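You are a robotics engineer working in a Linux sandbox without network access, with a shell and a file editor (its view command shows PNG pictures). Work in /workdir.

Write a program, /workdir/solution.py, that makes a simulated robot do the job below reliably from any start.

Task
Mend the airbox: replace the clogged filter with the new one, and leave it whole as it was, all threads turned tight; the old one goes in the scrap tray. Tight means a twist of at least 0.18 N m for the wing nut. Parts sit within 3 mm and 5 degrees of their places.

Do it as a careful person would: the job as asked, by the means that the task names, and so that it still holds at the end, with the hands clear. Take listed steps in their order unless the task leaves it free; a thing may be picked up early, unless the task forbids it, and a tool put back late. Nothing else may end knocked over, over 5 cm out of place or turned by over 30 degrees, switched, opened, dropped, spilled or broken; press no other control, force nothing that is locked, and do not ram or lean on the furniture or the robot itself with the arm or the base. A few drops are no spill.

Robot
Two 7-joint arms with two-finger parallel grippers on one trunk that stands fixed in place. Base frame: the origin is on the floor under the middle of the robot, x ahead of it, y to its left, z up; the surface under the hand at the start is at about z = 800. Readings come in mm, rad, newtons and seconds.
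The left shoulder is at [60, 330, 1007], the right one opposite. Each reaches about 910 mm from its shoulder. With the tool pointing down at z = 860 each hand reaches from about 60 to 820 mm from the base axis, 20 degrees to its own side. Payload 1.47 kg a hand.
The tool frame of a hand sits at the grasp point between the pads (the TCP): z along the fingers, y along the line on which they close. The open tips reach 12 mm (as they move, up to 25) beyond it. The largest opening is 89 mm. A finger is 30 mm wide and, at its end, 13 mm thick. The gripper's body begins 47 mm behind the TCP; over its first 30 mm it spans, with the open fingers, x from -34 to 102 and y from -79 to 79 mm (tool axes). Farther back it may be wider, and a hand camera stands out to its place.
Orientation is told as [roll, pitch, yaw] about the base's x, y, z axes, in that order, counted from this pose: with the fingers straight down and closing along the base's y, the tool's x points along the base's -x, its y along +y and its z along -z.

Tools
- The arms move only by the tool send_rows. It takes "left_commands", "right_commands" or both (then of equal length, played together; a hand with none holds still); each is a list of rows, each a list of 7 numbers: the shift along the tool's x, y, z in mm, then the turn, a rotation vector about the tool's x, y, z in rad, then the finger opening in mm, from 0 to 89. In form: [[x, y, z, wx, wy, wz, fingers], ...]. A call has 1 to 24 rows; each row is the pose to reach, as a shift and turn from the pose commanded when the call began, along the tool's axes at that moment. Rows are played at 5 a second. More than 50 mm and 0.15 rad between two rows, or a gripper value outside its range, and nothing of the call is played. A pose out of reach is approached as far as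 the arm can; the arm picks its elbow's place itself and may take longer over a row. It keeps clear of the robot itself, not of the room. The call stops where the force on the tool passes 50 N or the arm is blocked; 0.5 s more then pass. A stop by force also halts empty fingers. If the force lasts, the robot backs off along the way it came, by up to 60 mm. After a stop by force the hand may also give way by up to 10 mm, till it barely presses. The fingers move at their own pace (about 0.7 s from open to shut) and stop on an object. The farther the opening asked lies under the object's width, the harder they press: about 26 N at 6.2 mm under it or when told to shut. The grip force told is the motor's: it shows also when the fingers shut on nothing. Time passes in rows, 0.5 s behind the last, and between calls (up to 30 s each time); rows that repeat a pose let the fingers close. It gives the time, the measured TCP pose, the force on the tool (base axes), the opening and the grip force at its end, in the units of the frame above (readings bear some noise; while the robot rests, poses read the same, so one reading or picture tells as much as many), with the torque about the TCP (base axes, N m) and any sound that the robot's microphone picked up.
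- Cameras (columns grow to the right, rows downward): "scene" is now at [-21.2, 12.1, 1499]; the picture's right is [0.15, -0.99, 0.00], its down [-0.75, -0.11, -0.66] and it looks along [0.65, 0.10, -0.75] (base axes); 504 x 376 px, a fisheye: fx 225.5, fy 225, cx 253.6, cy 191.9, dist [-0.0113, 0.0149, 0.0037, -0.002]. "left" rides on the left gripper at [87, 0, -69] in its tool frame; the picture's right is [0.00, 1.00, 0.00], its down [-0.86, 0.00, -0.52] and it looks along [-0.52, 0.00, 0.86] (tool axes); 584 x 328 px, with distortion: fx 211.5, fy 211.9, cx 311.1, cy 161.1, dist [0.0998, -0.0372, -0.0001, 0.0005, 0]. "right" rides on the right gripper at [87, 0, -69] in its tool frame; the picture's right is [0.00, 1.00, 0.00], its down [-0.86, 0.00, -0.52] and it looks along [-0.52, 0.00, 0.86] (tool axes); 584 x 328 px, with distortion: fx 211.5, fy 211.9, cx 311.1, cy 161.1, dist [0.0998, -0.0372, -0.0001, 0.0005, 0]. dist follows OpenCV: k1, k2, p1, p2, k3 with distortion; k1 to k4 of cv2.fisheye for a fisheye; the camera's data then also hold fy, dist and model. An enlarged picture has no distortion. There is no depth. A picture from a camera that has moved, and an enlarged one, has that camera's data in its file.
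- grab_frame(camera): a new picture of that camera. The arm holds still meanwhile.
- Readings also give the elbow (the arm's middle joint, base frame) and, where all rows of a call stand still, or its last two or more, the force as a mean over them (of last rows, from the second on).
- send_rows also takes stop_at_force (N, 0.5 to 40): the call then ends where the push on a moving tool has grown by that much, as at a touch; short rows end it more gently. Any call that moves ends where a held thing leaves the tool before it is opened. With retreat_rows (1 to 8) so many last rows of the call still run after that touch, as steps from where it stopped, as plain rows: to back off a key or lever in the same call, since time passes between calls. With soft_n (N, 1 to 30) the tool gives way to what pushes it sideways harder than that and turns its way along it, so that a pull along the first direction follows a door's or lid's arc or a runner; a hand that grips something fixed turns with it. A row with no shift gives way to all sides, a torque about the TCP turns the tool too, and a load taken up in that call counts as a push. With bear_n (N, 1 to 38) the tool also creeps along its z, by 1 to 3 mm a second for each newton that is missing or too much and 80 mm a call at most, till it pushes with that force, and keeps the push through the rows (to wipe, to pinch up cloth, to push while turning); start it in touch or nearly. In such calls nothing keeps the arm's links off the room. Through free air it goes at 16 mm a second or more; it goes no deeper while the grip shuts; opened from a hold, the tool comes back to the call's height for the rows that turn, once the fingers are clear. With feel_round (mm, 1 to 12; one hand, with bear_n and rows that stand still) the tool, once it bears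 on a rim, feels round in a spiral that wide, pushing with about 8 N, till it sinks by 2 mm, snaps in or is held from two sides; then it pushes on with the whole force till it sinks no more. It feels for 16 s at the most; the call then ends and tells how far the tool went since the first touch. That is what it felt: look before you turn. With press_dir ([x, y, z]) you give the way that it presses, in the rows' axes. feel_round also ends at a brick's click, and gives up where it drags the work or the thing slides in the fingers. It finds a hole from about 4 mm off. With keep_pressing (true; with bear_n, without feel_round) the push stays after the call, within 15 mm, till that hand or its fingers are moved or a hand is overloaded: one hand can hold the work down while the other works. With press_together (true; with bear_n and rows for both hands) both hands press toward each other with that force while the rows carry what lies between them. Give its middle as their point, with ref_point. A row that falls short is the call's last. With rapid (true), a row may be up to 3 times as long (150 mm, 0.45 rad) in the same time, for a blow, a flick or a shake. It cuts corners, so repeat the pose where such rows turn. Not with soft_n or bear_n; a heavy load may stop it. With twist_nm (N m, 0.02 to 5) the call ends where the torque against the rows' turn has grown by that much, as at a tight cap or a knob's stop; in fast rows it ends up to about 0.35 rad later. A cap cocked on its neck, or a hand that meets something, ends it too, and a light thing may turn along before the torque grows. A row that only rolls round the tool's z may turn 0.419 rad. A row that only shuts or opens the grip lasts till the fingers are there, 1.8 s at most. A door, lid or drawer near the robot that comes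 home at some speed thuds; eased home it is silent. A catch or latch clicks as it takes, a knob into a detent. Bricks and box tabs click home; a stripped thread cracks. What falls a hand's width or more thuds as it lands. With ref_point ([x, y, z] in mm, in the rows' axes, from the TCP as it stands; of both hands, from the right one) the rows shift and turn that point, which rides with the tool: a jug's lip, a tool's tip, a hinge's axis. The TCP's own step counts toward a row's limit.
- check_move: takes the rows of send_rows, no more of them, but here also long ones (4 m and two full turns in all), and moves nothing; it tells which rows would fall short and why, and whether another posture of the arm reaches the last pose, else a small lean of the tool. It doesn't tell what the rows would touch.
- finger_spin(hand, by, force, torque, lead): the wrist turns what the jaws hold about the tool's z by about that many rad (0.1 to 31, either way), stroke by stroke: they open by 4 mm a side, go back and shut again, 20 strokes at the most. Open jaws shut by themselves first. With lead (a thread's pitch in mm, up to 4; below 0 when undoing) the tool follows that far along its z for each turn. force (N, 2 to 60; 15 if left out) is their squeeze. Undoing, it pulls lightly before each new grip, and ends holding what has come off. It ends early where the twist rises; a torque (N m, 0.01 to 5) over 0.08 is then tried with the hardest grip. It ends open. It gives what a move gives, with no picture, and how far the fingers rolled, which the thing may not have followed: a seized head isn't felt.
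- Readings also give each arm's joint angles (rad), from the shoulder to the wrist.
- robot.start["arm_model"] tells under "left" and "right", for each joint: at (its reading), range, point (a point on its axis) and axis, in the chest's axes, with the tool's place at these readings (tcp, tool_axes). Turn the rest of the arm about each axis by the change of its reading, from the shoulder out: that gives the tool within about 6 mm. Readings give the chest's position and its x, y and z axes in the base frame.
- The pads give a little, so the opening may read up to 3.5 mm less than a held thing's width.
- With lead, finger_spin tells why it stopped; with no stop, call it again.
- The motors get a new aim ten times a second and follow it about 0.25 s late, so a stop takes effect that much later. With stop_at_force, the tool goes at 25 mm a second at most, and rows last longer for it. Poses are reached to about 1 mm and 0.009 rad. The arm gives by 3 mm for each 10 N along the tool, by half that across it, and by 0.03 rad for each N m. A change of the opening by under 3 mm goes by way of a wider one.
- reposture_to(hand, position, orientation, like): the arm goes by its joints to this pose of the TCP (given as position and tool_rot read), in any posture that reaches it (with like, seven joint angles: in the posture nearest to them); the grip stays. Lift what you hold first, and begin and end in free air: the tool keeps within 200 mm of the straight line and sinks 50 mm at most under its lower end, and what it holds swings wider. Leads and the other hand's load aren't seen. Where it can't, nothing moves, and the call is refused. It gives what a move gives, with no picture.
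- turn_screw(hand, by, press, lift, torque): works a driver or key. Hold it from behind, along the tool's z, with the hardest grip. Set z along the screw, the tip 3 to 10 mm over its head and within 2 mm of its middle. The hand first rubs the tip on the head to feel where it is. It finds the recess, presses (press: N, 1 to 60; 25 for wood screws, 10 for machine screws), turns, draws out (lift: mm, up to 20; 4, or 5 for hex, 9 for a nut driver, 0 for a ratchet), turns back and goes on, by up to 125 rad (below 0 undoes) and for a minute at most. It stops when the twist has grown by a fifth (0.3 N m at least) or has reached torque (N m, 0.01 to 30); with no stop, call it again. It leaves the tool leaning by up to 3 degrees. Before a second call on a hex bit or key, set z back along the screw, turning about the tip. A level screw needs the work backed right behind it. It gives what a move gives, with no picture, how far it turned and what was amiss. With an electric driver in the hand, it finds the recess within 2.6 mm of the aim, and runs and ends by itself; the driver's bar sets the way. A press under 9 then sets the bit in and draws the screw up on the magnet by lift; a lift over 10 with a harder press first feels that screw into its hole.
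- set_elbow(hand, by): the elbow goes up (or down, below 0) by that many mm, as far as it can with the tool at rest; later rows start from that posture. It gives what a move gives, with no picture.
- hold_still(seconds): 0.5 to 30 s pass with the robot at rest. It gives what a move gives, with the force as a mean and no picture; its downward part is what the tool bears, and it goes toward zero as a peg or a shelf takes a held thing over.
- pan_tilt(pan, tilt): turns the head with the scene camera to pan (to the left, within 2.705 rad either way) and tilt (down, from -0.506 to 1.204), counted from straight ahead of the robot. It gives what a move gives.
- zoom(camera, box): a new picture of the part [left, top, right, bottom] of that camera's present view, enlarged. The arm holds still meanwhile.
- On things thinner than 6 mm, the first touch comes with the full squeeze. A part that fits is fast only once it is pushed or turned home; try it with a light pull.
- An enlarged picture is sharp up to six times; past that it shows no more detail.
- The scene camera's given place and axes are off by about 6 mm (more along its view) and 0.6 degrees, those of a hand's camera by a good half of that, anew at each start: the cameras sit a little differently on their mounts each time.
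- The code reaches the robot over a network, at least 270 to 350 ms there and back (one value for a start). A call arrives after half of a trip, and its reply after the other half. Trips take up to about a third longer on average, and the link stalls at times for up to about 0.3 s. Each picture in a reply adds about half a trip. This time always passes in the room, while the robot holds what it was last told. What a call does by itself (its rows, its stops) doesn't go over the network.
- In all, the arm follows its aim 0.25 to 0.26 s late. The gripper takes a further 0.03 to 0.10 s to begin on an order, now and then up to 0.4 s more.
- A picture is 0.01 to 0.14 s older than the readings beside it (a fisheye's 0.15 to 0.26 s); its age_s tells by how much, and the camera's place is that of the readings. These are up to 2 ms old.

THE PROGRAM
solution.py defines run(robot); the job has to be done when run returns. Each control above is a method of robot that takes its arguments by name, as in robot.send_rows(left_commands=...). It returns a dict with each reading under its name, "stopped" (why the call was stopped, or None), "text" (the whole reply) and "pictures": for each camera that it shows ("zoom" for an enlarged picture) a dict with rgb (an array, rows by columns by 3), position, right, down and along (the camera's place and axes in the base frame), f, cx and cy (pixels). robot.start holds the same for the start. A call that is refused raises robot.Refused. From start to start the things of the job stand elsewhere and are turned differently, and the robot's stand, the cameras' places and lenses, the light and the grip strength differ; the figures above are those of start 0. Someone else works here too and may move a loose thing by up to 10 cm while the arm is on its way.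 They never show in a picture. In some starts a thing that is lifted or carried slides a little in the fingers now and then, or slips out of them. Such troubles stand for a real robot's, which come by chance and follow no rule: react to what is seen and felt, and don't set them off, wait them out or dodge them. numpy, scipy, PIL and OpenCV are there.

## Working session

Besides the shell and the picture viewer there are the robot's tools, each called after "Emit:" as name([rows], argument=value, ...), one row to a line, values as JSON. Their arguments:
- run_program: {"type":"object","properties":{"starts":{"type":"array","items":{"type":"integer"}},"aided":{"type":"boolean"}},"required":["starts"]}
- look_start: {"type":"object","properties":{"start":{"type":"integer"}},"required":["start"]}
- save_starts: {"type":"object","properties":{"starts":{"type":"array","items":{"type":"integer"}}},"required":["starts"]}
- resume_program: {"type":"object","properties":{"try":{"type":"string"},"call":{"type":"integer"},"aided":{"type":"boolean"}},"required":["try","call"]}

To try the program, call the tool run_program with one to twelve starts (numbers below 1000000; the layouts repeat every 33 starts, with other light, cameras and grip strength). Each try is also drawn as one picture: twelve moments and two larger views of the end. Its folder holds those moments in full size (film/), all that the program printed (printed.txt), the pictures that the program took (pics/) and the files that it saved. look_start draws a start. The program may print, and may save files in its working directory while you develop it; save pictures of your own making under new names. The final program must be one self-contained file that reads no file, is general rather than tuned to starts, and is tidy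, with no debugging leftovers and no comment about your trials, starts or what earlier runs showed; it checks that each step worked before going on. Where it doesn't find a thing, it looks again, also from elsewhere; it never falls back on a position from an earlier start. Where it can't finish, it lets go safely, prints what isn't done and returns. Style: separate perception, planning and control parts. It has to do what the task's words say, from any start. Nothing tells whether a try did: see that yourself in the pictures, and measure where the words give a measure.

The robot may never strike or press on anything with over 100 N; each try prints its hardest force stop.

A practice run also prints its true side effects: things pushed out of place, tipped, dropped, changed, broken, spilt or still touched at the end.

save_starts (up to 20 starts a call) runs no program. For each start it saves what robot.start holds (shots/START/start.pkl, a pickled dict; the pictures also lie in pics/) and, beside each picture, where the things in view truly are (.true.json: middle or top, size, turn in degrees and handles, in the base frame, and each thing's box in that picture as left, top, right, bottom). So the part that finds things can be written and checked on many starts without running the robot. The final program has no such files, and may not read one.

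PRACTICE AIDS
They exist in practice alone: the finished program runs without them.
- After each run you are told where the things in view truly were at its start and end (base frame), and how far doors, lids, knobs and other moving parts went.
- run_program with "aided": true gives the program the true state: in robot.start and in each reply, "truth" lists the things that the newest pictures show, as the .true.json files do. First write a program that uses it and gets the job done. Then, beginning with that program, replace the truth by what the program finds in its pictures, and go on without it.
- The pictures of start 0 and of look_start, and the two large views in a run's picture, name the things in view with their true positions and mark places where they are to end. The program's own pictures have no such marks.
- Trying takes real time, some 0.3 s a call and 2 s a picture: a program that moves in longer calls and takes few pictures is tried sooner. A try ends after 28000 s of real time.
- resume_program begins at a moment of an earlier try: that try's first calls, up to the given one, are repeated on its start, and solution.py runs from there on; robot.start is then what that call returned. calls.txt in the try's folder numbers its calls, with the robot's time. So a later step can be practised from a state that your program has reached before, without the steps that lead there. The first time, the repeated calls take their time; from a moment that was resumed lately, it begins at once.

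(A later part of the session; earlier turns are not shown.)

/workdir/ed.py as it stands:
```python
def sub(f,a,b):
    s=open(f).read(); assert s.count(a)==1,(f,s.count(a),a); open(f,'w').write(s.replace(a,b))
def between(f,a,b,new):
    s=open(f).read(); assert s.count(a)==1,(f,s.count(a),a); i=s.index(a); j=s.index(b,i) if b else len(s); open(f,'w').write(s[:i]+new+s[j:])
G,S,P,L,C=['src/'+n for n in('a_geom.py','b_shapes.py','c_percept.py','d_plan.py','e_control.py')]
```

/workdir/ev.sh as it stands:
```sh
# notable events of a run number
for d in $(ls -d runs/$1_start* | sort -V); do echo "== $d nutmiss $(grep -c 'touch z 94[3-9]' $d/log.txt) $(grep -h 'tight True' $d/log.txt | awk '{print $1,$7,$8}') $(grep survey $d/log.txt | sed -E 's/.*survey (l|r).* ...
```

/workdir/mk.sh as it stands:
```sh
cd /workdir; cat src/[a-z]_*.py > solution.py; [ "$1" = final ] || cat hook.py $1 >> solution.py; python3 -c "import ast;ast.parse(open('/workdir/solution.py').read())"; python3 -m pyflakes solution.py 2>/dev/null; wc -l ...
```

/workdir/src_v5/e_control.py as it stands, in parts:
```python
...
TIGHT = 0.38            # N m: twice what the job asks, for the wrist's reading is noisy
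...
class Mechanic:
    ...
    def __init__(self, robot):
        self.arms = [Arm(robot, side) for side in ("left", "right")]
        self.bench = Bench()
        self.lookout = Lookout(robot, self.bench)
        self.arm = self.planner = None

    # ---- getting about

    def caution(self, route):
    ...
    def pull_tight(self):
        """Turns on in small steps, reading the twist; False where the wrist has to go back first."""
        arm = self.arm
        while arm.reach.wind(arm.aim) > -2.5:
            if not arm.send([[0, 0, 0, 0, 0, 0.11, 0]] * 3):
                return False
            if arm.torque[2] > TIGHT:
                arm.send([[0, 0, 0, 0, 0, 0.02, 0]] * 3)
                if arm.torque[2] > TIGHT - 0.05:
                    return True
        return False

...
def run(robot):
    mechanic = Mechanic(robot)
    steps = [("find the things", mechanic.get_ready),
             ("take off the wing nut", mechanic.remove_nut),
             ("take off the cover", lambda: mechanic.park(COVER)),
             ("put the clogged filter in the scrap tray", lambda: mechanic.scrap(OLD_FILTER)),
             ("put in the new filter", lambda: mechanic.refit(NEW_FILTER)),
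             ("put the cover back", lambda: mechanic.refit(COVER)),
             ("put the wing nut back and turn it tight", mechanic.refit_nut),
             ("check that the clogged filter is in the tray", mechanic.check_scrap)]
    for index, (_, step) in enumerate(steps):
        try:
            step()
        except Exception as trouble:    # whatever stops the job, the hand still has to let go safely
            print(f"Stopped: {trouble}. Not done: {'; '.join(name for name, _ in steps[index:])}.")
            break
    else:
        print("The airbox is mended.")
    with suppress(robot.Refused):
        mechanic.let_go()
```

View /workdir/v/a.png

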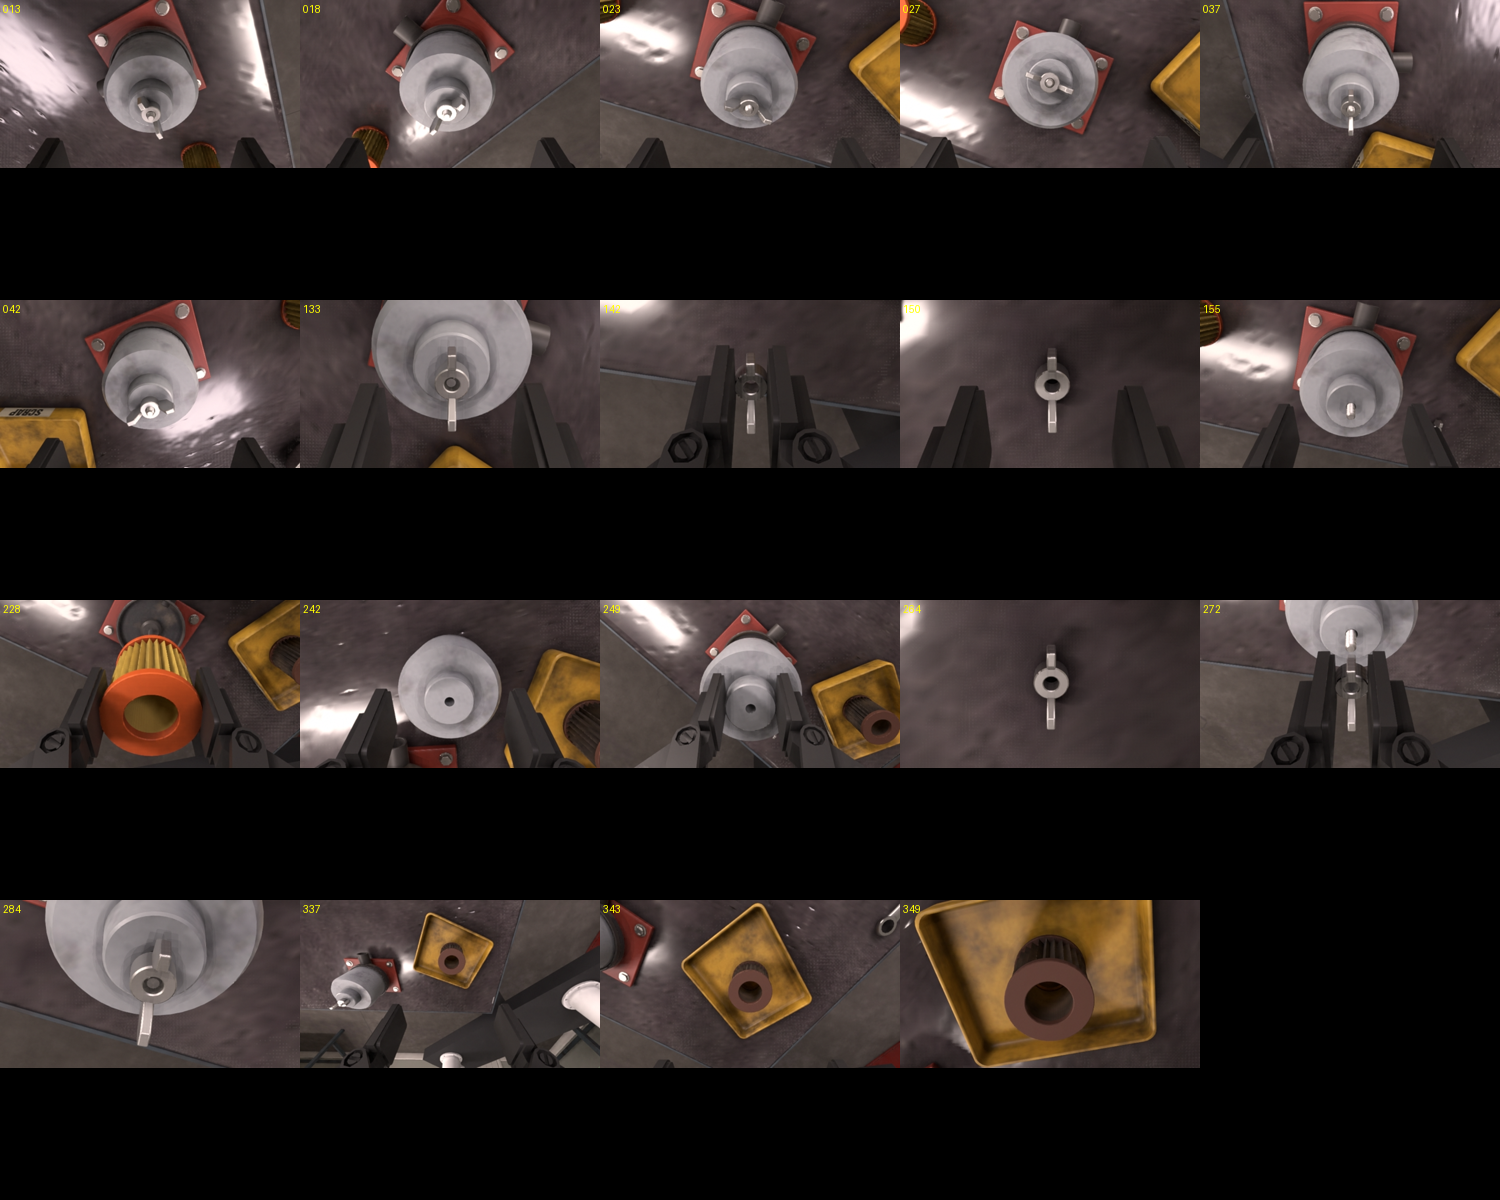

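```bash
cd /workdir && python3 - <<'E'
from ed import *
sub(C,'''        self.arm = self.planner = None

''','''        self.arm = self.planner = None
        self.twist = 0.0        # what the wing nut took when it was last pulled tight

''')
sub(C,'''                if arm.torque[2] > TIGHT - 0.05:
                    return True
''','''                self.twist = arm.torque[2]
                if self.twist > TIGHT - 0.05:
                    return True
''')
sub(C,'''        print("The airbox is mended.")
''','''        print(f"The airbox is mended. The wing nut took a twist of {mechanic.twist:.2f} N m.")
''')
E
cat inject.py; cat land2.py | head -30; python3 land2.py 2>&1 | tail -40 | cut -c1-160
```

```text
def _inject():
    send=Arm.send; rng=_S['rng']
    def dropping(s,rows,**o):
        if s.hold and not o and len(rows)>=4 and _S.get('p_drop',0)>rng.random():
            k=int(rng.integers(1,len(rows))); h=s.hold
            at=h.part_at(s.aim@pose(rows[k][:3],turn(rows[k][3:6])))
            rows=[list(r) for r in rows[:k+3]]
            for r in rows[k:]: r[6]=h.grip.width+14
            send(s,rows); s.hold=None; send(s,[[0,0,0,0,0,0,0 if h.part is NUT and 0 else h.grip.width+14]]*2); s.hold=h; s.opening=0
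            b=_S['m'].bench.box; t=_S['truth'].get(_NAMES[h.part.name])
            _log('INJECT',h.part.name,'at r %.0f z %.0f'%(apart(at,b),at[2,3]-800),'-> r %.0f moved %.0f'%(np.linalg.norm(t['centre'][:2]-b[:2,3]),np.linalg.norm(t['centre'][:2]-at[:2,3])),_tr(h.part))
            return False
        return send(s,rows,**o)
    Arm.send=dropping
def _run(robot):
    m=Mechanic(robot)
    try:
        m.get_ready(); _S['p_drop']=0.4; m.remove_nut(); m.park(COVER); m.scrap(OLD_FILTER)
        for i in range(3):
            m.refit(NEW_FILTER); m.refit(COVER)
            try: m.seat(NUT)
            except OutOfReach: m.park(COVER); m.refit(COVER); m.seat(NUT)
            _log('ROUND',i)
            if _S['call']>520 or i==2: break
            m.free_nut(); m.park(COVER); m.park(NEW_FILTER)
    except Trouble as e: print('Stopped',e); _log('STOPPED',e)
    _S['p_drop']=0; m.let_go()
import glob,re,sys,pickle,numpy as np
N={'wing nut':'wing nut','cover':'grey airbox cover','new filter':'new filter','clogged filter':'clogged filter'}
for f in sorted(glob.glob('runs/*/log.txt')):
    L=open(f).read().split('\n'); g=None
    for i,l in enumerate(L):
        m=re.search(r'TOOK (.*) (g\d tilt \d+)',l)
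        if m: g=m.group(2); name=m.group(1); took=int(l.split()[0]); t0=float(l.split()[1])
        if 'held thing left' in l and g and not any('INJECT' in x for x in L[max(0,i-3):i+3]):
            c=int(l.split()[0]); vs=sorted(glob.glob(f[:-7]+'v*.pkl'))
            a=[v for v in vs if int(v[-7:-4])<=took][-1]; b=[v for v in vs if int(v[-7:-4])>c][0]
            A,B=(pickle.load(open(v,'rb')) for v in(a,b))
            if 'truth' not in A or not B['truth']: continue
            s=np.array(A['truth'][N[name]]['centre']); e=np.array(B['truth'][N[name]]['centre']); d=dict(B['things'])[name][:3,3]
            print(name[:8].ljust(8),f[5:-8].ljust(13),g.ljust(11),re.search(r'row \d+',l).group().ljust(6),'call+%d'%(c-took),'dt %.1f'%(float(l.split()[1])-t0),'from',s.astype(int),'stop',d[:2].astype(int),'end',e.astype(int),'t',B['truth'][N[name]]['tilt'],'off %d'%np.linalg.norm(e[:2]-d[:2]),'thud' if 'thud' in l else '')
            g=None
wing nut 025_start0    g0 tilt 0   row 10 call+1 dt 2.8 from [730 223 809] stop [687 282] end [700 284 806] t 122 off 12 
new filt 025_start0    g0 tilt 50  row 24 call+1 dt 6.3 from [717 289 828] stop [671 -13] end [673  14 828] t 90 off 27 
cover    025_start0    g0 tilt 10  row 8  call+1 dt 2.3 from [695  -4 838] stop [680  47] end [695  -4 838] t 0 off 53 
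cover    025_start0    g0 tilt 20  row 11 call+2 dt 4.8 from [650 128 870] stop [750 186] end [657 145 886] t 36 off 102 
new filt 025_start0    g0 tilt 60  row 8  call+1 dt 3.0 from [708  14 828] stop [699  30] end [720   5 829] t 180 off 32 
cover    025_start25   g0 tilt 20  row 7  call+2 dt 4.3 from [616  22 870] stop [650  44] end [615  21 870] t 0 off 42 
cover    025_start25   g0 tilt 20  row 8  call+1 dt 2.4 from [750  98 838] stop [701  68] end [747  80 838] t 0 off 46 
wing nut 025_start32   g0 tilt 20  row 1  call+17 dt 22.7 from [371 364 917] stop [369 350] end [370 350 923] t 0 off 0 
cover    025_start4    g0 tilt 0   row 12 call+1 dt 3.2 from [577 506 838] stop [540 403] end [570 454 838] t 0 off 58 thud
wing nut 026_start34   g0 tilt 0   row 7  call+2 dt 4.8 from [544  22 923] stop [545 -29] end [585 -47 809] t 0 off 43 thud
cover    026_start34   g0 tilt 10  row 7  call+2 dt 4.0 from [544  21 870] stop [594  40] end [545  23 875] t 4 off 52 
wing nut 026_start35   g0 tilt 0   row 9  call+1 dt 2.8 from [628 164 809] stop [579  78] end [615 127 807] t 90 off 59 
clogged  026_start51   g0 tilt 0   row 14 call+2 dt 5.2 from [615  92 859] stop [470 -68] end [544  11 829] t 0 off 108 
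new filt 027_start14   g0 tilt 40  row 8  call+1 dt 2.4 from [688 103 829] stop [697  77] end [676 102 829] t 0 off 32 
new filt 027_start8    g1 tilt 60  row 10 call+1 dt 2.7 from [713  59 828] stop [694  24] end [686  79 829] t 0 off 54 
new filt 028_start101  g0 tilt 10  row 9  call+1 dt 2.7 from [705 102 829] stop [619  58] end [705 104 829] t 0 off 97 
wing nut 028_start102  g0 tilt 0   row 7  call+1 dt 2.2 from [480  42 809] stop [524  57] end [492 119 806] t 122 off 69 
wing nut 028_start102  g0 tilt 0   row 16 call+1 dt 3.9 from [657 220 809] stop [639 166] end [764 306   7] t 90 off 186 thud
wing nut 028_start103  g0 tilt 0   row 7  call+2 dt 4.5 from [520 350 923] stop [518 425] end [598 387 807] t 90 off 88 thud
cover    028_start104  g0 tilt 0   row 1  call+4 dt 6.9 from [370 350 870] stop [530 379] end [622 444 842] t 142 off 112 
wing nut 028_start104  g0 tilt 0   row 7  call+1 dt 2.2 from [290 207 809] stop [312 250] end [279 312 809] t 0 off 70 
cover    028_start105  g0 tilt 10  row 8  call+1 dt 2.3 from [679 -36 838] stop [668  29] end [719 -20 838] t 0 off 70 
wing nut 028_start105  g0 tilt 10  row 11 call+1 dt 3.4 from [756 254 809] stop [650 127] end [713 163 809] t 0 off 72 thud
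wing nut 028_start108  g0 tilt 0   row 1  call+3 dt 7.1 from [650 127 923] stop [507 102] end [508 103 809] t 0 off 0 
wing nut 033_start21   g3 tilt 0   row 11 call+1 dt 3.2 from [418 -25 809] stop [504 -23] end [251 113   7] t 90 off 287 thud
wing nut 033_start4    g0 tilt 0   row 17 call+5 dt 13.0 from [520 350 923] stop [520 505] end [521 505 809] t 0 off 0 
wing nut 033_start4    g3 tilt 0   row 19 call+1 dt 4.6 from [520 505 809] stop [489 403] end [527 443 807] t 90 off 54 thud
wing nut 033_start4    g3 tilt 40  row 15 call+1 dt 3.8 from [516 539 809] stop [495 412] end [236 279   7] t 90 off 291 thud
cover    034_start123  g0 tilt 10  row 1  call+4 dt 8.0 from [615  92 870] stop [749 167] end [759 164 838] t 0 off 10 
wing nut 034_start131  g0 tilt 0   row 4  call+2 dt 5.9 from [370 350 923] stop [364 377] end [370 350 923] t 0 off 28 
wing nut 034_start132  g0 tilt 0   row 14 call+2 dt 6.8 from [651 127 923] stop [699 185] end [825 242 806] t 122 off 137 thud
wing nut 034_start132  g4 tilt 100 row 6  call+1 dt 3.5 from [755 258 807] stop [692 245] end [529 178   9] t 0 off 177 thud
wing nut 035_start132  g0 tilt 20  row 11 call+1 dt 3.3 from [798 219 809] stop [664 133] end [760 255 807] t 90 off 154 
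```

```bash
cd /workdir && bash mk.sh inject.py
```

```text
1915 solution.py
```

Emit:
run_program(starts=[7,13,18,22,27,30], aided=true)

```text
start 7: the program ran to its end; ended at 501 s after 188 calls; force stops 0; side effects: af old was dropped, not set down; picture: runs/040_start7/film.png
truly, at the start (base frame, mm): new filter middle [583.0, 507.0, 829.0], turned 106.0 degrees; grey airbox cover middle [470.0, 450.0, 870.0], turned -90.0 degrees; wing nut middle [470.0, 450.0, 917.0], turned -90.0 degrees; scrap tray top [451.0, 257.0, 804.0], turned -110.0 degrees; scrap tray middle [451.0, 257.0, 815.0], turned -110.0 degrees
truly, at the end (base frame, mm): new filter middle [583.0, 507.0, 829.0], turned 106.0 degrees; grey airbox cover middle [614.0, 367.0, 838.0], turned -90.0 degrees; wing nut middle [498.0, 602.0, 809.0], turned 32.0 degrees; clogged filter middle [544.0, 360.0, 828.0], turned -174.0 degrees; scrap tray top [450.0, 257.0, 804.0], turned -110.0 degrees; scrap tray middle [450.0, 257.0, 815.0], turned -110.0 degrees
truly, parts that move: gear selector star turns from 0 (shut) to 216 (open) degrees: 0 at the start, 0 to 0 on the way, 0 at the end; crankshaft turns from 0 (shut) to 360 (open) degrees: 0 at the start, 0 to 0 on the way, 0 at the end; main shaft turns from 0 (shut) to 360 (open) degrees: 0 at the start, 0 to 0 on the way, 0 at the end
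Stopped no way to take the clogged filter

start 13: the program ran to its end; ended at 3869 s after 1064 calls; force stops 0; side effects: af nut on the floor; picture: runs/040_start13/film.png
truly, at the start (base frame, mm): new filter middle [804.0, 153.0, 829.0], turned 140.0 degrees; grey airbox cover middle [615.0, 92.0, 870.0], turned -135.0 degrees; wing nut middle [615.0, 92.0, 917.0], turned -135.0 degrees; scrap tray top [542.0, -126.0, 804.0], turned -116.0 degrees; scrap tray middle [542.0, -126.0, 815.0], turned -116.0 degrees
truly, at the end (base frame, mm): new filter middle [615.0, 92.0, 859.0], turned 149.0 degrees; grey airbox cover middle [694.0, -42.0, 838.0], turned -135.0 degrees; wing nut middle [612.0, -57.0, 7.0], turned -67.0 degrees; clogged filter middle [541.0, -126.0, 833.0], turned -135.0 degrees; scrap tray top [542.0, -126.0, 804.0], turned -116.0 degrees; scrap tray middle [542.0, -126.0, 815.0], turned -116.0 degrees
truly, parts that move: gear selector star turns from 0 (shut) to 216 (open) degrees: 0 at the start, 0 to 0 on the way, 0 at the end; right carton flap turns from 0 (shut) to 190 (open) degrees: -0 at the start, -0 to -0 on the way, -0 at the end; crankshaft turns from 0 (shut) to 360 (open) degrees: 0 at the start, 0 to 0 on the way, 0 at the end; main shaft turns from 0 (shut) to 360 (open) degrees: 0 at the start, 0 to 0 on the way, 0 at the end; left carton flap turns from 0 (shut) to 190 (open) degrees: -0 at the start, -0 to -0 on the way, -0 at the end
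Stopped can't find the wing nut

start 18: the program ran to its end; ended at 1925 s after 453 calls; force stops 0; side effects: af nut on the floor; picture: runs/040_start18/film.png
truly, at the start (base frame, mm): new filter middle [734.0, 191.0, 829.0], turned -51.0 degrees; grey airbox cover middle [615.0, 92.0, 870.0], turned -135.0 degrees; scrap tray top [463.0, -75.0, 804.0], turned -135.0 degrees; scrap tray middle [463.0, -75.0, 815.0], turned -135.0 degrees
truly, at the end (base frame, mm): new filter middle [734.0, 191.0, 829.0], turned -51.0 degrees; grey airbox cover middle [669.0, -54.0, 838.0], turned -142.0 degrees; wing nut middle [870.0, 445.0, 7.0], turned 23.0 degrees; clogged filter middle [462.0, -76.0, 833.0], turned -137.0 degrees; scrap tray top [463.0, -75.0, 804.0], turned -135.0 degrees; scrap tray middle [463.0, -75.0, 815.0], turned -135.0 degrees
truly, parts that move: gear selector star turns from 0 (shut) to 216 (open) degrees: 0 at the start, 0 to 0 on the way, 0 at the end; crankshaft turns from 0 (shut) to 360 (open) degrees: 0 at the start, 0 to 0 on the way, 0 at the end; main shaft turns from 0 (shut) to 360 (open) degrees: 0 at the start, 0 to 0 on the way, 0 at the end; right carton flap turns from 0 (shut) to 190 (open) degrees: -0 at the start, -0 to -0 on the way, -0 at the end
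Stopped can't find the wing nut

start 22: the program ran to its end; ended at 2702 s after 710 calls; force stops 0; side effects: af nut on the floor; af old was dropped, not set down; picture: runs/040_start22/film.png
truly, at the start (base frame, mm): new filter middle [706.0, 59.0, 829.0], turned 8.0 degrees; grey airbox cover middle [651.0, -85.0, 870.0], turned -135.0 degrees; wing nut middle [651.0, -85.0, 917.0], turned -135.0 degrees; scrap tray top [544.0, -276.0, 804.0], turned -113.0 degrees
truly, at the end (base frame, mm): new filter middle [651.0, -84.0, 859.0], turned 5.0 degrees; grey airbox cover middle [651.0, -85.0, 870.0], turned -133.0 degrees; clogged filter middle [553.0, -269.0, 832.0], turned 157.0 degrees; scrap tray top [544.0, -276.0, 804.0], turned -113.0 degrees; scrap tray middle [544.0, -276.0, 815.0], turned -113.0 degrees; cover bolt middle [820.0, -438.0, 938.0], turned -135.0 degrees
truly, parts that move: gear selector star turns from 0 (shut) to 216 (open) degrees: 0 at the start, 0 to 0 on the way, 0 at the end; main shaft turns from 0 (shut) to 360 (open) degrees: 0 at the start, 0 to 0 on the way, 0 at the end; right carton flap turns from 0 (shut) to 190 (open) degrees: -0 at the start, -0 to -0 on the way, -0 at the end; crankshaft turns from 0 (shut) to 360 (open) degrees: 0 at the start, 0 to 0 on the way, 0 at the end
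Stopped can't find the wing nut

start 27: the program ran to its end; ended at 1428 s after 521 calls; force stops 0; side effects: af cover on the floor; picture: runs/040_start27/film.png
truly, at the start (base frame, mm): new filter middle [368.0, 519.0, 829.0], turned 6.0 degrees; grey airbox cover middle [370.0, 350.0, 870.0], turned -90.0 degrees; wing nut middle [370.0, 350.0, 917.0], turned -90.0 degrees; scrap tray top [381.0, 125.0, 804.0], turned -88.0 degrees; scrap tray middle [381.0, 125.0, 815.0], turned -88.0 degrees
truly, at the end (base frame, mm): new filter middle [370.0, 350.0, 859.0], turned 6.0 degrees; grey airbox cover middle [535.0, -578.0, 42.0], turned -17.0 degrees; wing nut middle [449.0, 415.0, 809.0], turned 21.0 degrees; clogged filter middle [381.0, 124.0, 833.0], turned -91.0 degrees; scrap tray top [381.0, 124.0, 804.0], turned -88.0 degrees; scrap tray middle [381.0, 124.0, 815.0], turned -88.0 degrees
truly, parts that move: gear selector star turns from 0 (shut) to 216 (open) degrees: 0 at the start, 0 to 0 on the way, 0 at the end; crankshaft turns from 0 (shut) to 360 (open) degrees: 0 at the start, 0 to 0 on the way, 0 at the end; main shaft turns from 0 (shut) to 360 (open) degrees: 0 at the start, 0 to 0 on the way, 0 at the end; right carton flap turns from 0 (shut) to 190 (open) degrees: -0 at the start, -0 to -0 on the way, -0 at the end; left carton flap turns from 0 (shut) to 190 (open) degrees: -0 at the start, -0 to -0 on the way, -0 at the end
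Stopped can't find the cover

start 30: the program crashed; ended at 662 s after 264 calls; force stops 0; side effects: af cover is still touched; af old was dropped, not set down; picture: runs/040_start30/film.png
truly, at the start (base frame, mm): new filter middle [735.0, 71.0, 829.0], turned -134.0 degrees; grey airbox cover middle [615.0, 21.0, 870.0], turned -135.0 degrees; wing nut middle [615.0, 21.0, 917.0], turned -135.0 degrees; scrap tray top [580.0, -169.0, 804.0], turned -120.0 degrees
truly, at the end (base frame, mm): new filter middle [615.0, 21.0, 859.0], turned -133.0 degrees; grey airbox cover middle [766.0, 153.0, 842.0], turned -81.0 degrees; wing nut middle [500.0, -47.0, 809.0], turned -40.0 degrees; clogged filter middle [566.0, -165.0, 832.0], turned 154.0 degrees; scrap tray top [580.0, -169.0, 804.0], turned -120.0 degrees; bolt dish middle [937.0, -10.0, 821.0], turned -135.0 degrees; scrap tray middle [580.0, -169.0, 815.0], turned -120.0 degrees; cover bolt middle [886.0, -239.0, 938.0], turned -135.0 degrees; cardboard scrap middle [1155.0, 281.0, 802.0]
truly, parts that move: gear selector star turns from 0 (shut) to 216 (open) degrees: 0 at the start, 0 to 0 on the way, 0 at the end; crankshaft turns from 0 (shut) to 360 (open) degrees: 0 at the start, 0 to 0 on the way, 0 at the end; main shaft turns from 0 (shut) to 360 (open) degrees: 0 at the start, 0 to 0 on the way, 0 at the end
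Traceback (most recent call last):
  File "solution.py", line 1883, in run
    t=_tm.process_time(); _run(_Proxy(robot)); _log('END cpu %.0f'%(_tm.process_time()-t),[_tr(p) for p in(NUT,COVER,NEW_FILTER,OLD_FILTER,TRAY)])
                          ~~~~^^^^^^^^^^^^^^^
  File "solution.py", line 1908, in _run
    m.refit(NEW_FILTER); m.refit(COVER)
                         ~~~~~~~^^^^^^^
  File "solution.py", line 1750, in refit
    self.seat(part)
    ~~~~~~~~~^^^^^^
  File "solution.py", line 1613, in seat
    self.bring(part, on_the_stud, lambda frame: self.bench.seated(part, frame))
    ~~~~~~~~~~^^^^^^^^^^^^^^^^^^^^^^^^^^^^^^^^^^^^^^^^^^^^^^^^^^^^^^^^^^^^^^^^^
  File "solution.py", line 1847, in g
    try: r=f(*a,**k)
           ~^^^^^^^^
  File "solution.py", line 1433, in bring
    self.move(part, goals)
    ~~~~~~~~~^^^^^^^^^^^^^
  File "solution.py", line 1847, in g
    try: r=f(*a,**k)
           ~^^^^^^^^
  File "solution.py", line 1455, in move
    if not any(map(self.put, (goals, parking, on_its_side))):
           ~~~^^^^^^^^^^^^^^^^^^^^^^^^^^^^^^^^^^^^^^^^^^^^^^
  File "solution.py", line 1847, in g
    try: r=f(*a,**k)
           ~^^^^^^^^
  File "solution.py", line 1529, in put
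    if not self.carry_along(route, pace=26, **self.caution(route)):
           ~~~~~~~~~~~~~~~~^^^^^^^^^^^^^^^^^^^^^^^^^^^^^^^^^^^^^^^
  File "solution.py", line 1496, in carry_along
    whole = self.arm.follow(route, **options)
  File "solution.py", line 1144, in follow
    if not self.send(rows, **options):
           ~~~~~~~~~^^^^^^^^^^^^^^^^^
  File "solution.py", line 1897, in dropping
    send(s,rows); s.hold=None; send(s,[[0,0,0,0,0,0,0 if h.part is NUT and 0 else h.grip.width+14]]*2); s.hold=h; s.opening=0
    ~~~~^^^^^^^^
  File "solution.py", line 1118, in send
    reply = self.robot.send_rows(**{f"{self.side}_commands": rows}, **options)
  File "solution.py", line 1828, in g
    try: r=f(**k)
           ~^^^^^
Refused: 97.6 is not a number from 0 to 89
```

```bash
cd /workdir; bash ev.sh 040 "ROUND|STOPPED" 200 | grep -v "slipped out\|heard: thud.\]$\|left the tool" | cut -c1-140
```

```text
== runs/040_start7 nutmiss 0  l n 8 res 0.6 edges [(180, 136)]
152 340.4 JUMP clogged filter [534.0, 359.0, 828.0] -> [544.0, 360.0, 828.0] tilt 90
152 340.4 INJECT clogged filter at r 53 z 104 -> r 116 moved 88 TRUE[544 360 789 y-174 t90]@152
186 489.0 EXC move OutOfReach no way to take the clogged filter
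186 489.0 STOPPED no way to take the clogged filter
== runs/040_start13 nutmiss 0  l n 9 res 0.3 edges [(135, 139), (-135, 352)]
r n 9 res 0.4 edges [(135, 139)]
114 267.5 INJECT wing nut at r 85 z 90 -> r 101 moved 21 TRUE[669 178 795 y-26 t122]@114
156 423.2 JUMP wing nut [707.0, 205.0, 807.0] -> [789.0, 216.0, 807.0] tilt 90
158 424.3 measure wing nut None 0.00 guess [701.8 197.9 807.5 y140 t90.9] TRUE[789 216 796 y-4 t90]@158
161 431.3 EXC take Astray the fingers didn't close on the wing nut
274 753.3 INJECT new filter at r 198 z 50 -> r 199 moved 1 TRUE[805 152 800 y143 t0]@274
297 796.7 INJECT new filter at r 0 z 139 -> r 167 moved 167 TRUE[782 107 793 y106 t90]@297
330 947.1 INJECT new filter at r 111 z 139 -> r 133 moved 65 TRUE[746 118 794 y10 t90]@330
350 1012.6 INJECT new filter at r 27 z 155 -> r 40 moved 16 TRUE[654 82 838 y2 t0]@350
370 1075.7 INJECT new filter at r 0 z 139 -> r 101 moved 101 TRUE[709 55 800 y125 t180]@370
393 1124.7 INJECT new filter at r 22 z 139 -> r 127 moved 105 TRUE[722 24 790 y77 t90]@393
416 1232.0 INJECT new filter at r 99 z 75 -> r 128 moved 31 TRUE[724 24 792 y77 t90]@416
462 1327.7 INJECT new filter at r 161 z 118 -> r 112 moved 53 TRUE[727 101 794 y113 t90]@462
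482 1398.3 INJECT new filter at r 133 z 107 -> r 119 moved 14 TRUE[734 100 800 y150 t180]@482
543 1504.3 INJECT wing nut at r 122 z 90 -> r 157 moved 38 TRUE[727 202 800 y-44 t180]@543
562 1569.9 JUMP wing nut [727.0, 202.0, 809.0] -> [727.0, 209.0, 811.0] tilt 177
616 1765.6 INJECT wing nut at r 136 z 87 -> r 106 moved 137 TRUE[544 170 800 y-117 t180]@616
683 2098.2 INJECT wing nut at r 81 z 109 -> r 83 moved 3 TRUE[539 126 800 y-154 t180]@683
745 2259.3 JUMP wing nut [415.0, 338.0, 62.0] -> [622.0, -59.0, 12.0] tilt 60
745 2259.3 INJECT wing nut at r 79 z 108 -> r 151 moved 190 TRUE[622 -59 -7 y-81 t60]@745
746 2260.3 JUMP wing nut [622.0, -59.0, 12.0] -> [612.0, -57.0, 7.0] tilt 90
775 2402.4 EXC move OutOfReach no way to take the wing nut
802 2493.0 measure wing nut None 0.10 guess [623.4 154.5 818.2 y-150 t178.8] TRUE[612 -57 -4 y-67 t90]@802
802 2493.0 EXC take Astray the wing nut isn't where it was
821 2584.9 measure wing nut None 0.01 guess [677.4 100.0 818.5 y-172 t178.6] TRUE[612 -57 -4 y-67 t90]@821
821 2584.9 EXC take Astray the wing nut isn't where it was
1062 3852.1 EXC find Trouble can't find the wing nut
1062 3852.1 STOPPED can't find the wing nut
== runs/040_start18 nutmiss 0  l n 9 res 0.5 edges [(135, 139)]
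114 250.6 JUMP wing nut [610.0, 129.0, 897.0] -> [835.0, 384.0, 31.0] tilt 35
114 250.6 ! send_rows ['heard: thud, thud']
114 250.6 INJECT wing nut at r 29 z 137 -> r 365 moved 340 TRUE[835 384 15 y149 t35]@114
115 251.6 JUMP wing nut [835.0, 384.0, 31.0] -> [871.0, 445.0, 7.0] tilt 90
169 526.9 EXC move OutOfReach no way to take the wing nut
181 576.5 INJECT cover at r 40 z 139 -> r 18 moved 22 TRUE[619 74 822 y-147 t37]@181
234 726.2 measure wing nut None 0.08 guess [623.0 154.1 818.4 y-84 t178.4] TRUE[870 445 -4 y23 t90]@234
234 726.2 EXC take Astray the wing nut isn't where it was
451 1893.8 EXC find Trouble can't find the wing nut
451 1893.8 STOPPED can't find the wing nut
== runs/040_start22 nutmiss 0  r n 9 res 0.7 edges [(135, 136)]
134 311.3 INJECT cover at r 12 z 108 -> r 1 moved 12 TRUE[651 -85 831 y-139 t0]@134
155 352.8 INJECT cover at r 1 z 93 -> r 1 moved 1 TRUE[650 -85 831 y-138 t0]@155
176 394.2 INJECT cover at r 41 z 139 -> r 18 moved 25 TRUE[665 -96 830 y-127 t37]@176
215 501.0 INJECT clogged filter at r 167 z 90 -> r 209 moved 42 TRUE[553 -269 796 y157 t90]@215
257 609.6 INJECT new filter at r 0 z 70 -> r 1 moved 1 TRUE[651 -85 830 y8 t0]@257
308 700.9 ROUND 0
320 730.0 JUMP wing nut [571.0, -63.0, 823.0] -> [263.0, 175.0, 12.0] tilt 52
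320 730.0 INJECT wing nut at r 37 z 134 -> r 466 moved 441 TRUE[263 175 -4 y-40 t52]@320
321 731.0 JUMP wing nut [263.0, 175.0, 12.0] -> [251.0, 165.0, 6.0] tilt 122
446 1373.8 measure wing nut None 0.13 guess [614.2 -72.0 891.8 y73 t119.8] TRUE[251 165 -5 y-41 t122]@446
449 1380.5 EXC take Astray the fingers didn't close on the wing nut
708 2685.8 EXC find Trouble can't find the wing nut
708 2685.8 STOPPED can't find the wing nut
== runs/040_start27 nutmiss 0  l n 9 res 0.5 edges [(180, 139)]
118 271.3 INJECT wing nut at r 117 z 90 -> r 112 moved 6 TRUE[455 422 800 y33 t0]@118
201 443.7 INJECT cover at r 0 z 79 -> r 0 moved 0 TRUE[370 350 831 y-88 t0]@201
230 491.4 ROUND 0
242 520.9 INJECT wing nut at r 119 z 90 -> r 102 moved 17 TRUE[449 415 800 y21 t0]@242
263 575.8 JUMP grey airbox cover [570.0, -103.0, 625.0] -> [512.0, -566.0, 43.0] tilt 90
263 575.8 INJECT cover at r 102 z 90 -> r 927 moved 867 TRUE[512 -566 -14 y164 t90]@263
264 576.8 JUMP grey airbox cover [512.0, -566.0, 43.0] -> [533.0, -578.0, 42.0] tilt 90
519 1421.4 EXC find Trouble can't find the cover
519 1421.4 STOPPED can't find the cover
== runs/040_start30 nutmiss 0  l n 9 res 0.7 edges [(135, 136)]
137 323.1 INJECT cover at r 13 z 108 -> r 18 moved 5 TRUE[628 8 830 y-135 t37]@137
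176 429.2 INJECT clogged filter at r 169 z 90 -> r 193 moved 27 TRUE[566 -165 798 y154 t90]@176
199 480.2 INJECT new filter at r 0 z 81 -> r 1 moved 1 TRUE[615 21 830 y-133 t0]@199
219 514.0 INJECT cover at r 98 z 91 -> r 148 moved 146 TRUE[744 94 800 y91 t180]@219
263 660.7 REFUSED send_rows 97.6 is not a number from 0 to 89
```

```bash
cd /workdir; ls; cat mk.sh; wc -l src/*.py; diff -r src src_v5
```

```text
an1.py
an2.py
arm_model.pkl
cramp.py
cy.py
dev.py
ed.py
ev.sh
exp.py
final_v1.py
gs.py
hook.py
inject.py
kin.py
land.py
land2.py
lib0.py
lift.py
lint.py
mess.py
mess2.py
mk.sh
mont.py
ms.py
mv.py
pics
pr.sh
runs
shots
solution.py
src
src_v1
src_v2a
src_v2b
src_v3
src_v4
src_v5
start0
t1.py
t10.py
t11.py
t12.py
t13.py
t14.py
t15.py
t16.py
t17.py
t18.py
t19.py
t2.py
t20.py
t21.py
t22.py
t3.py
t4.py
t5.py
t6.py
t7.py
t8.py
t9.py
tab.py
tab2.py
v
var.py
cd /workdir; cat src/[a-z]_*.py > solution.py; [ "$1" = final ] || cat hook.py $1 >> solution.py; python3 -c "import ast;ast.parse(open('/workdir/solution.py').read())"; python3 -m pyflakes solution.py 2>/dev/null; wc -l solution.py
   91 src/a_geom.py
  178 src/b_shapes.py
  353 src/c_percept.py
  385 src/d_plan.py
  804 src/e_control.py
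 1811 total
diff -r src/e_control.py src_v5/e_control.py
273d272
<         self.twist = 0.0        # what the wing nut took when it was last pulled tight
704,705c703
<                 self.twist = arm.torque[2]
<                 if self.twist > TIGHT - 0.05:
---
>                 if arm.torque[2] > TIGHT - 0.05:
802c800
<         print(f"The airbox is mended. The wing nut took a twist of {mechanic.twist:.2f} N m.")
---
>         print("The airbox is mended.")
```

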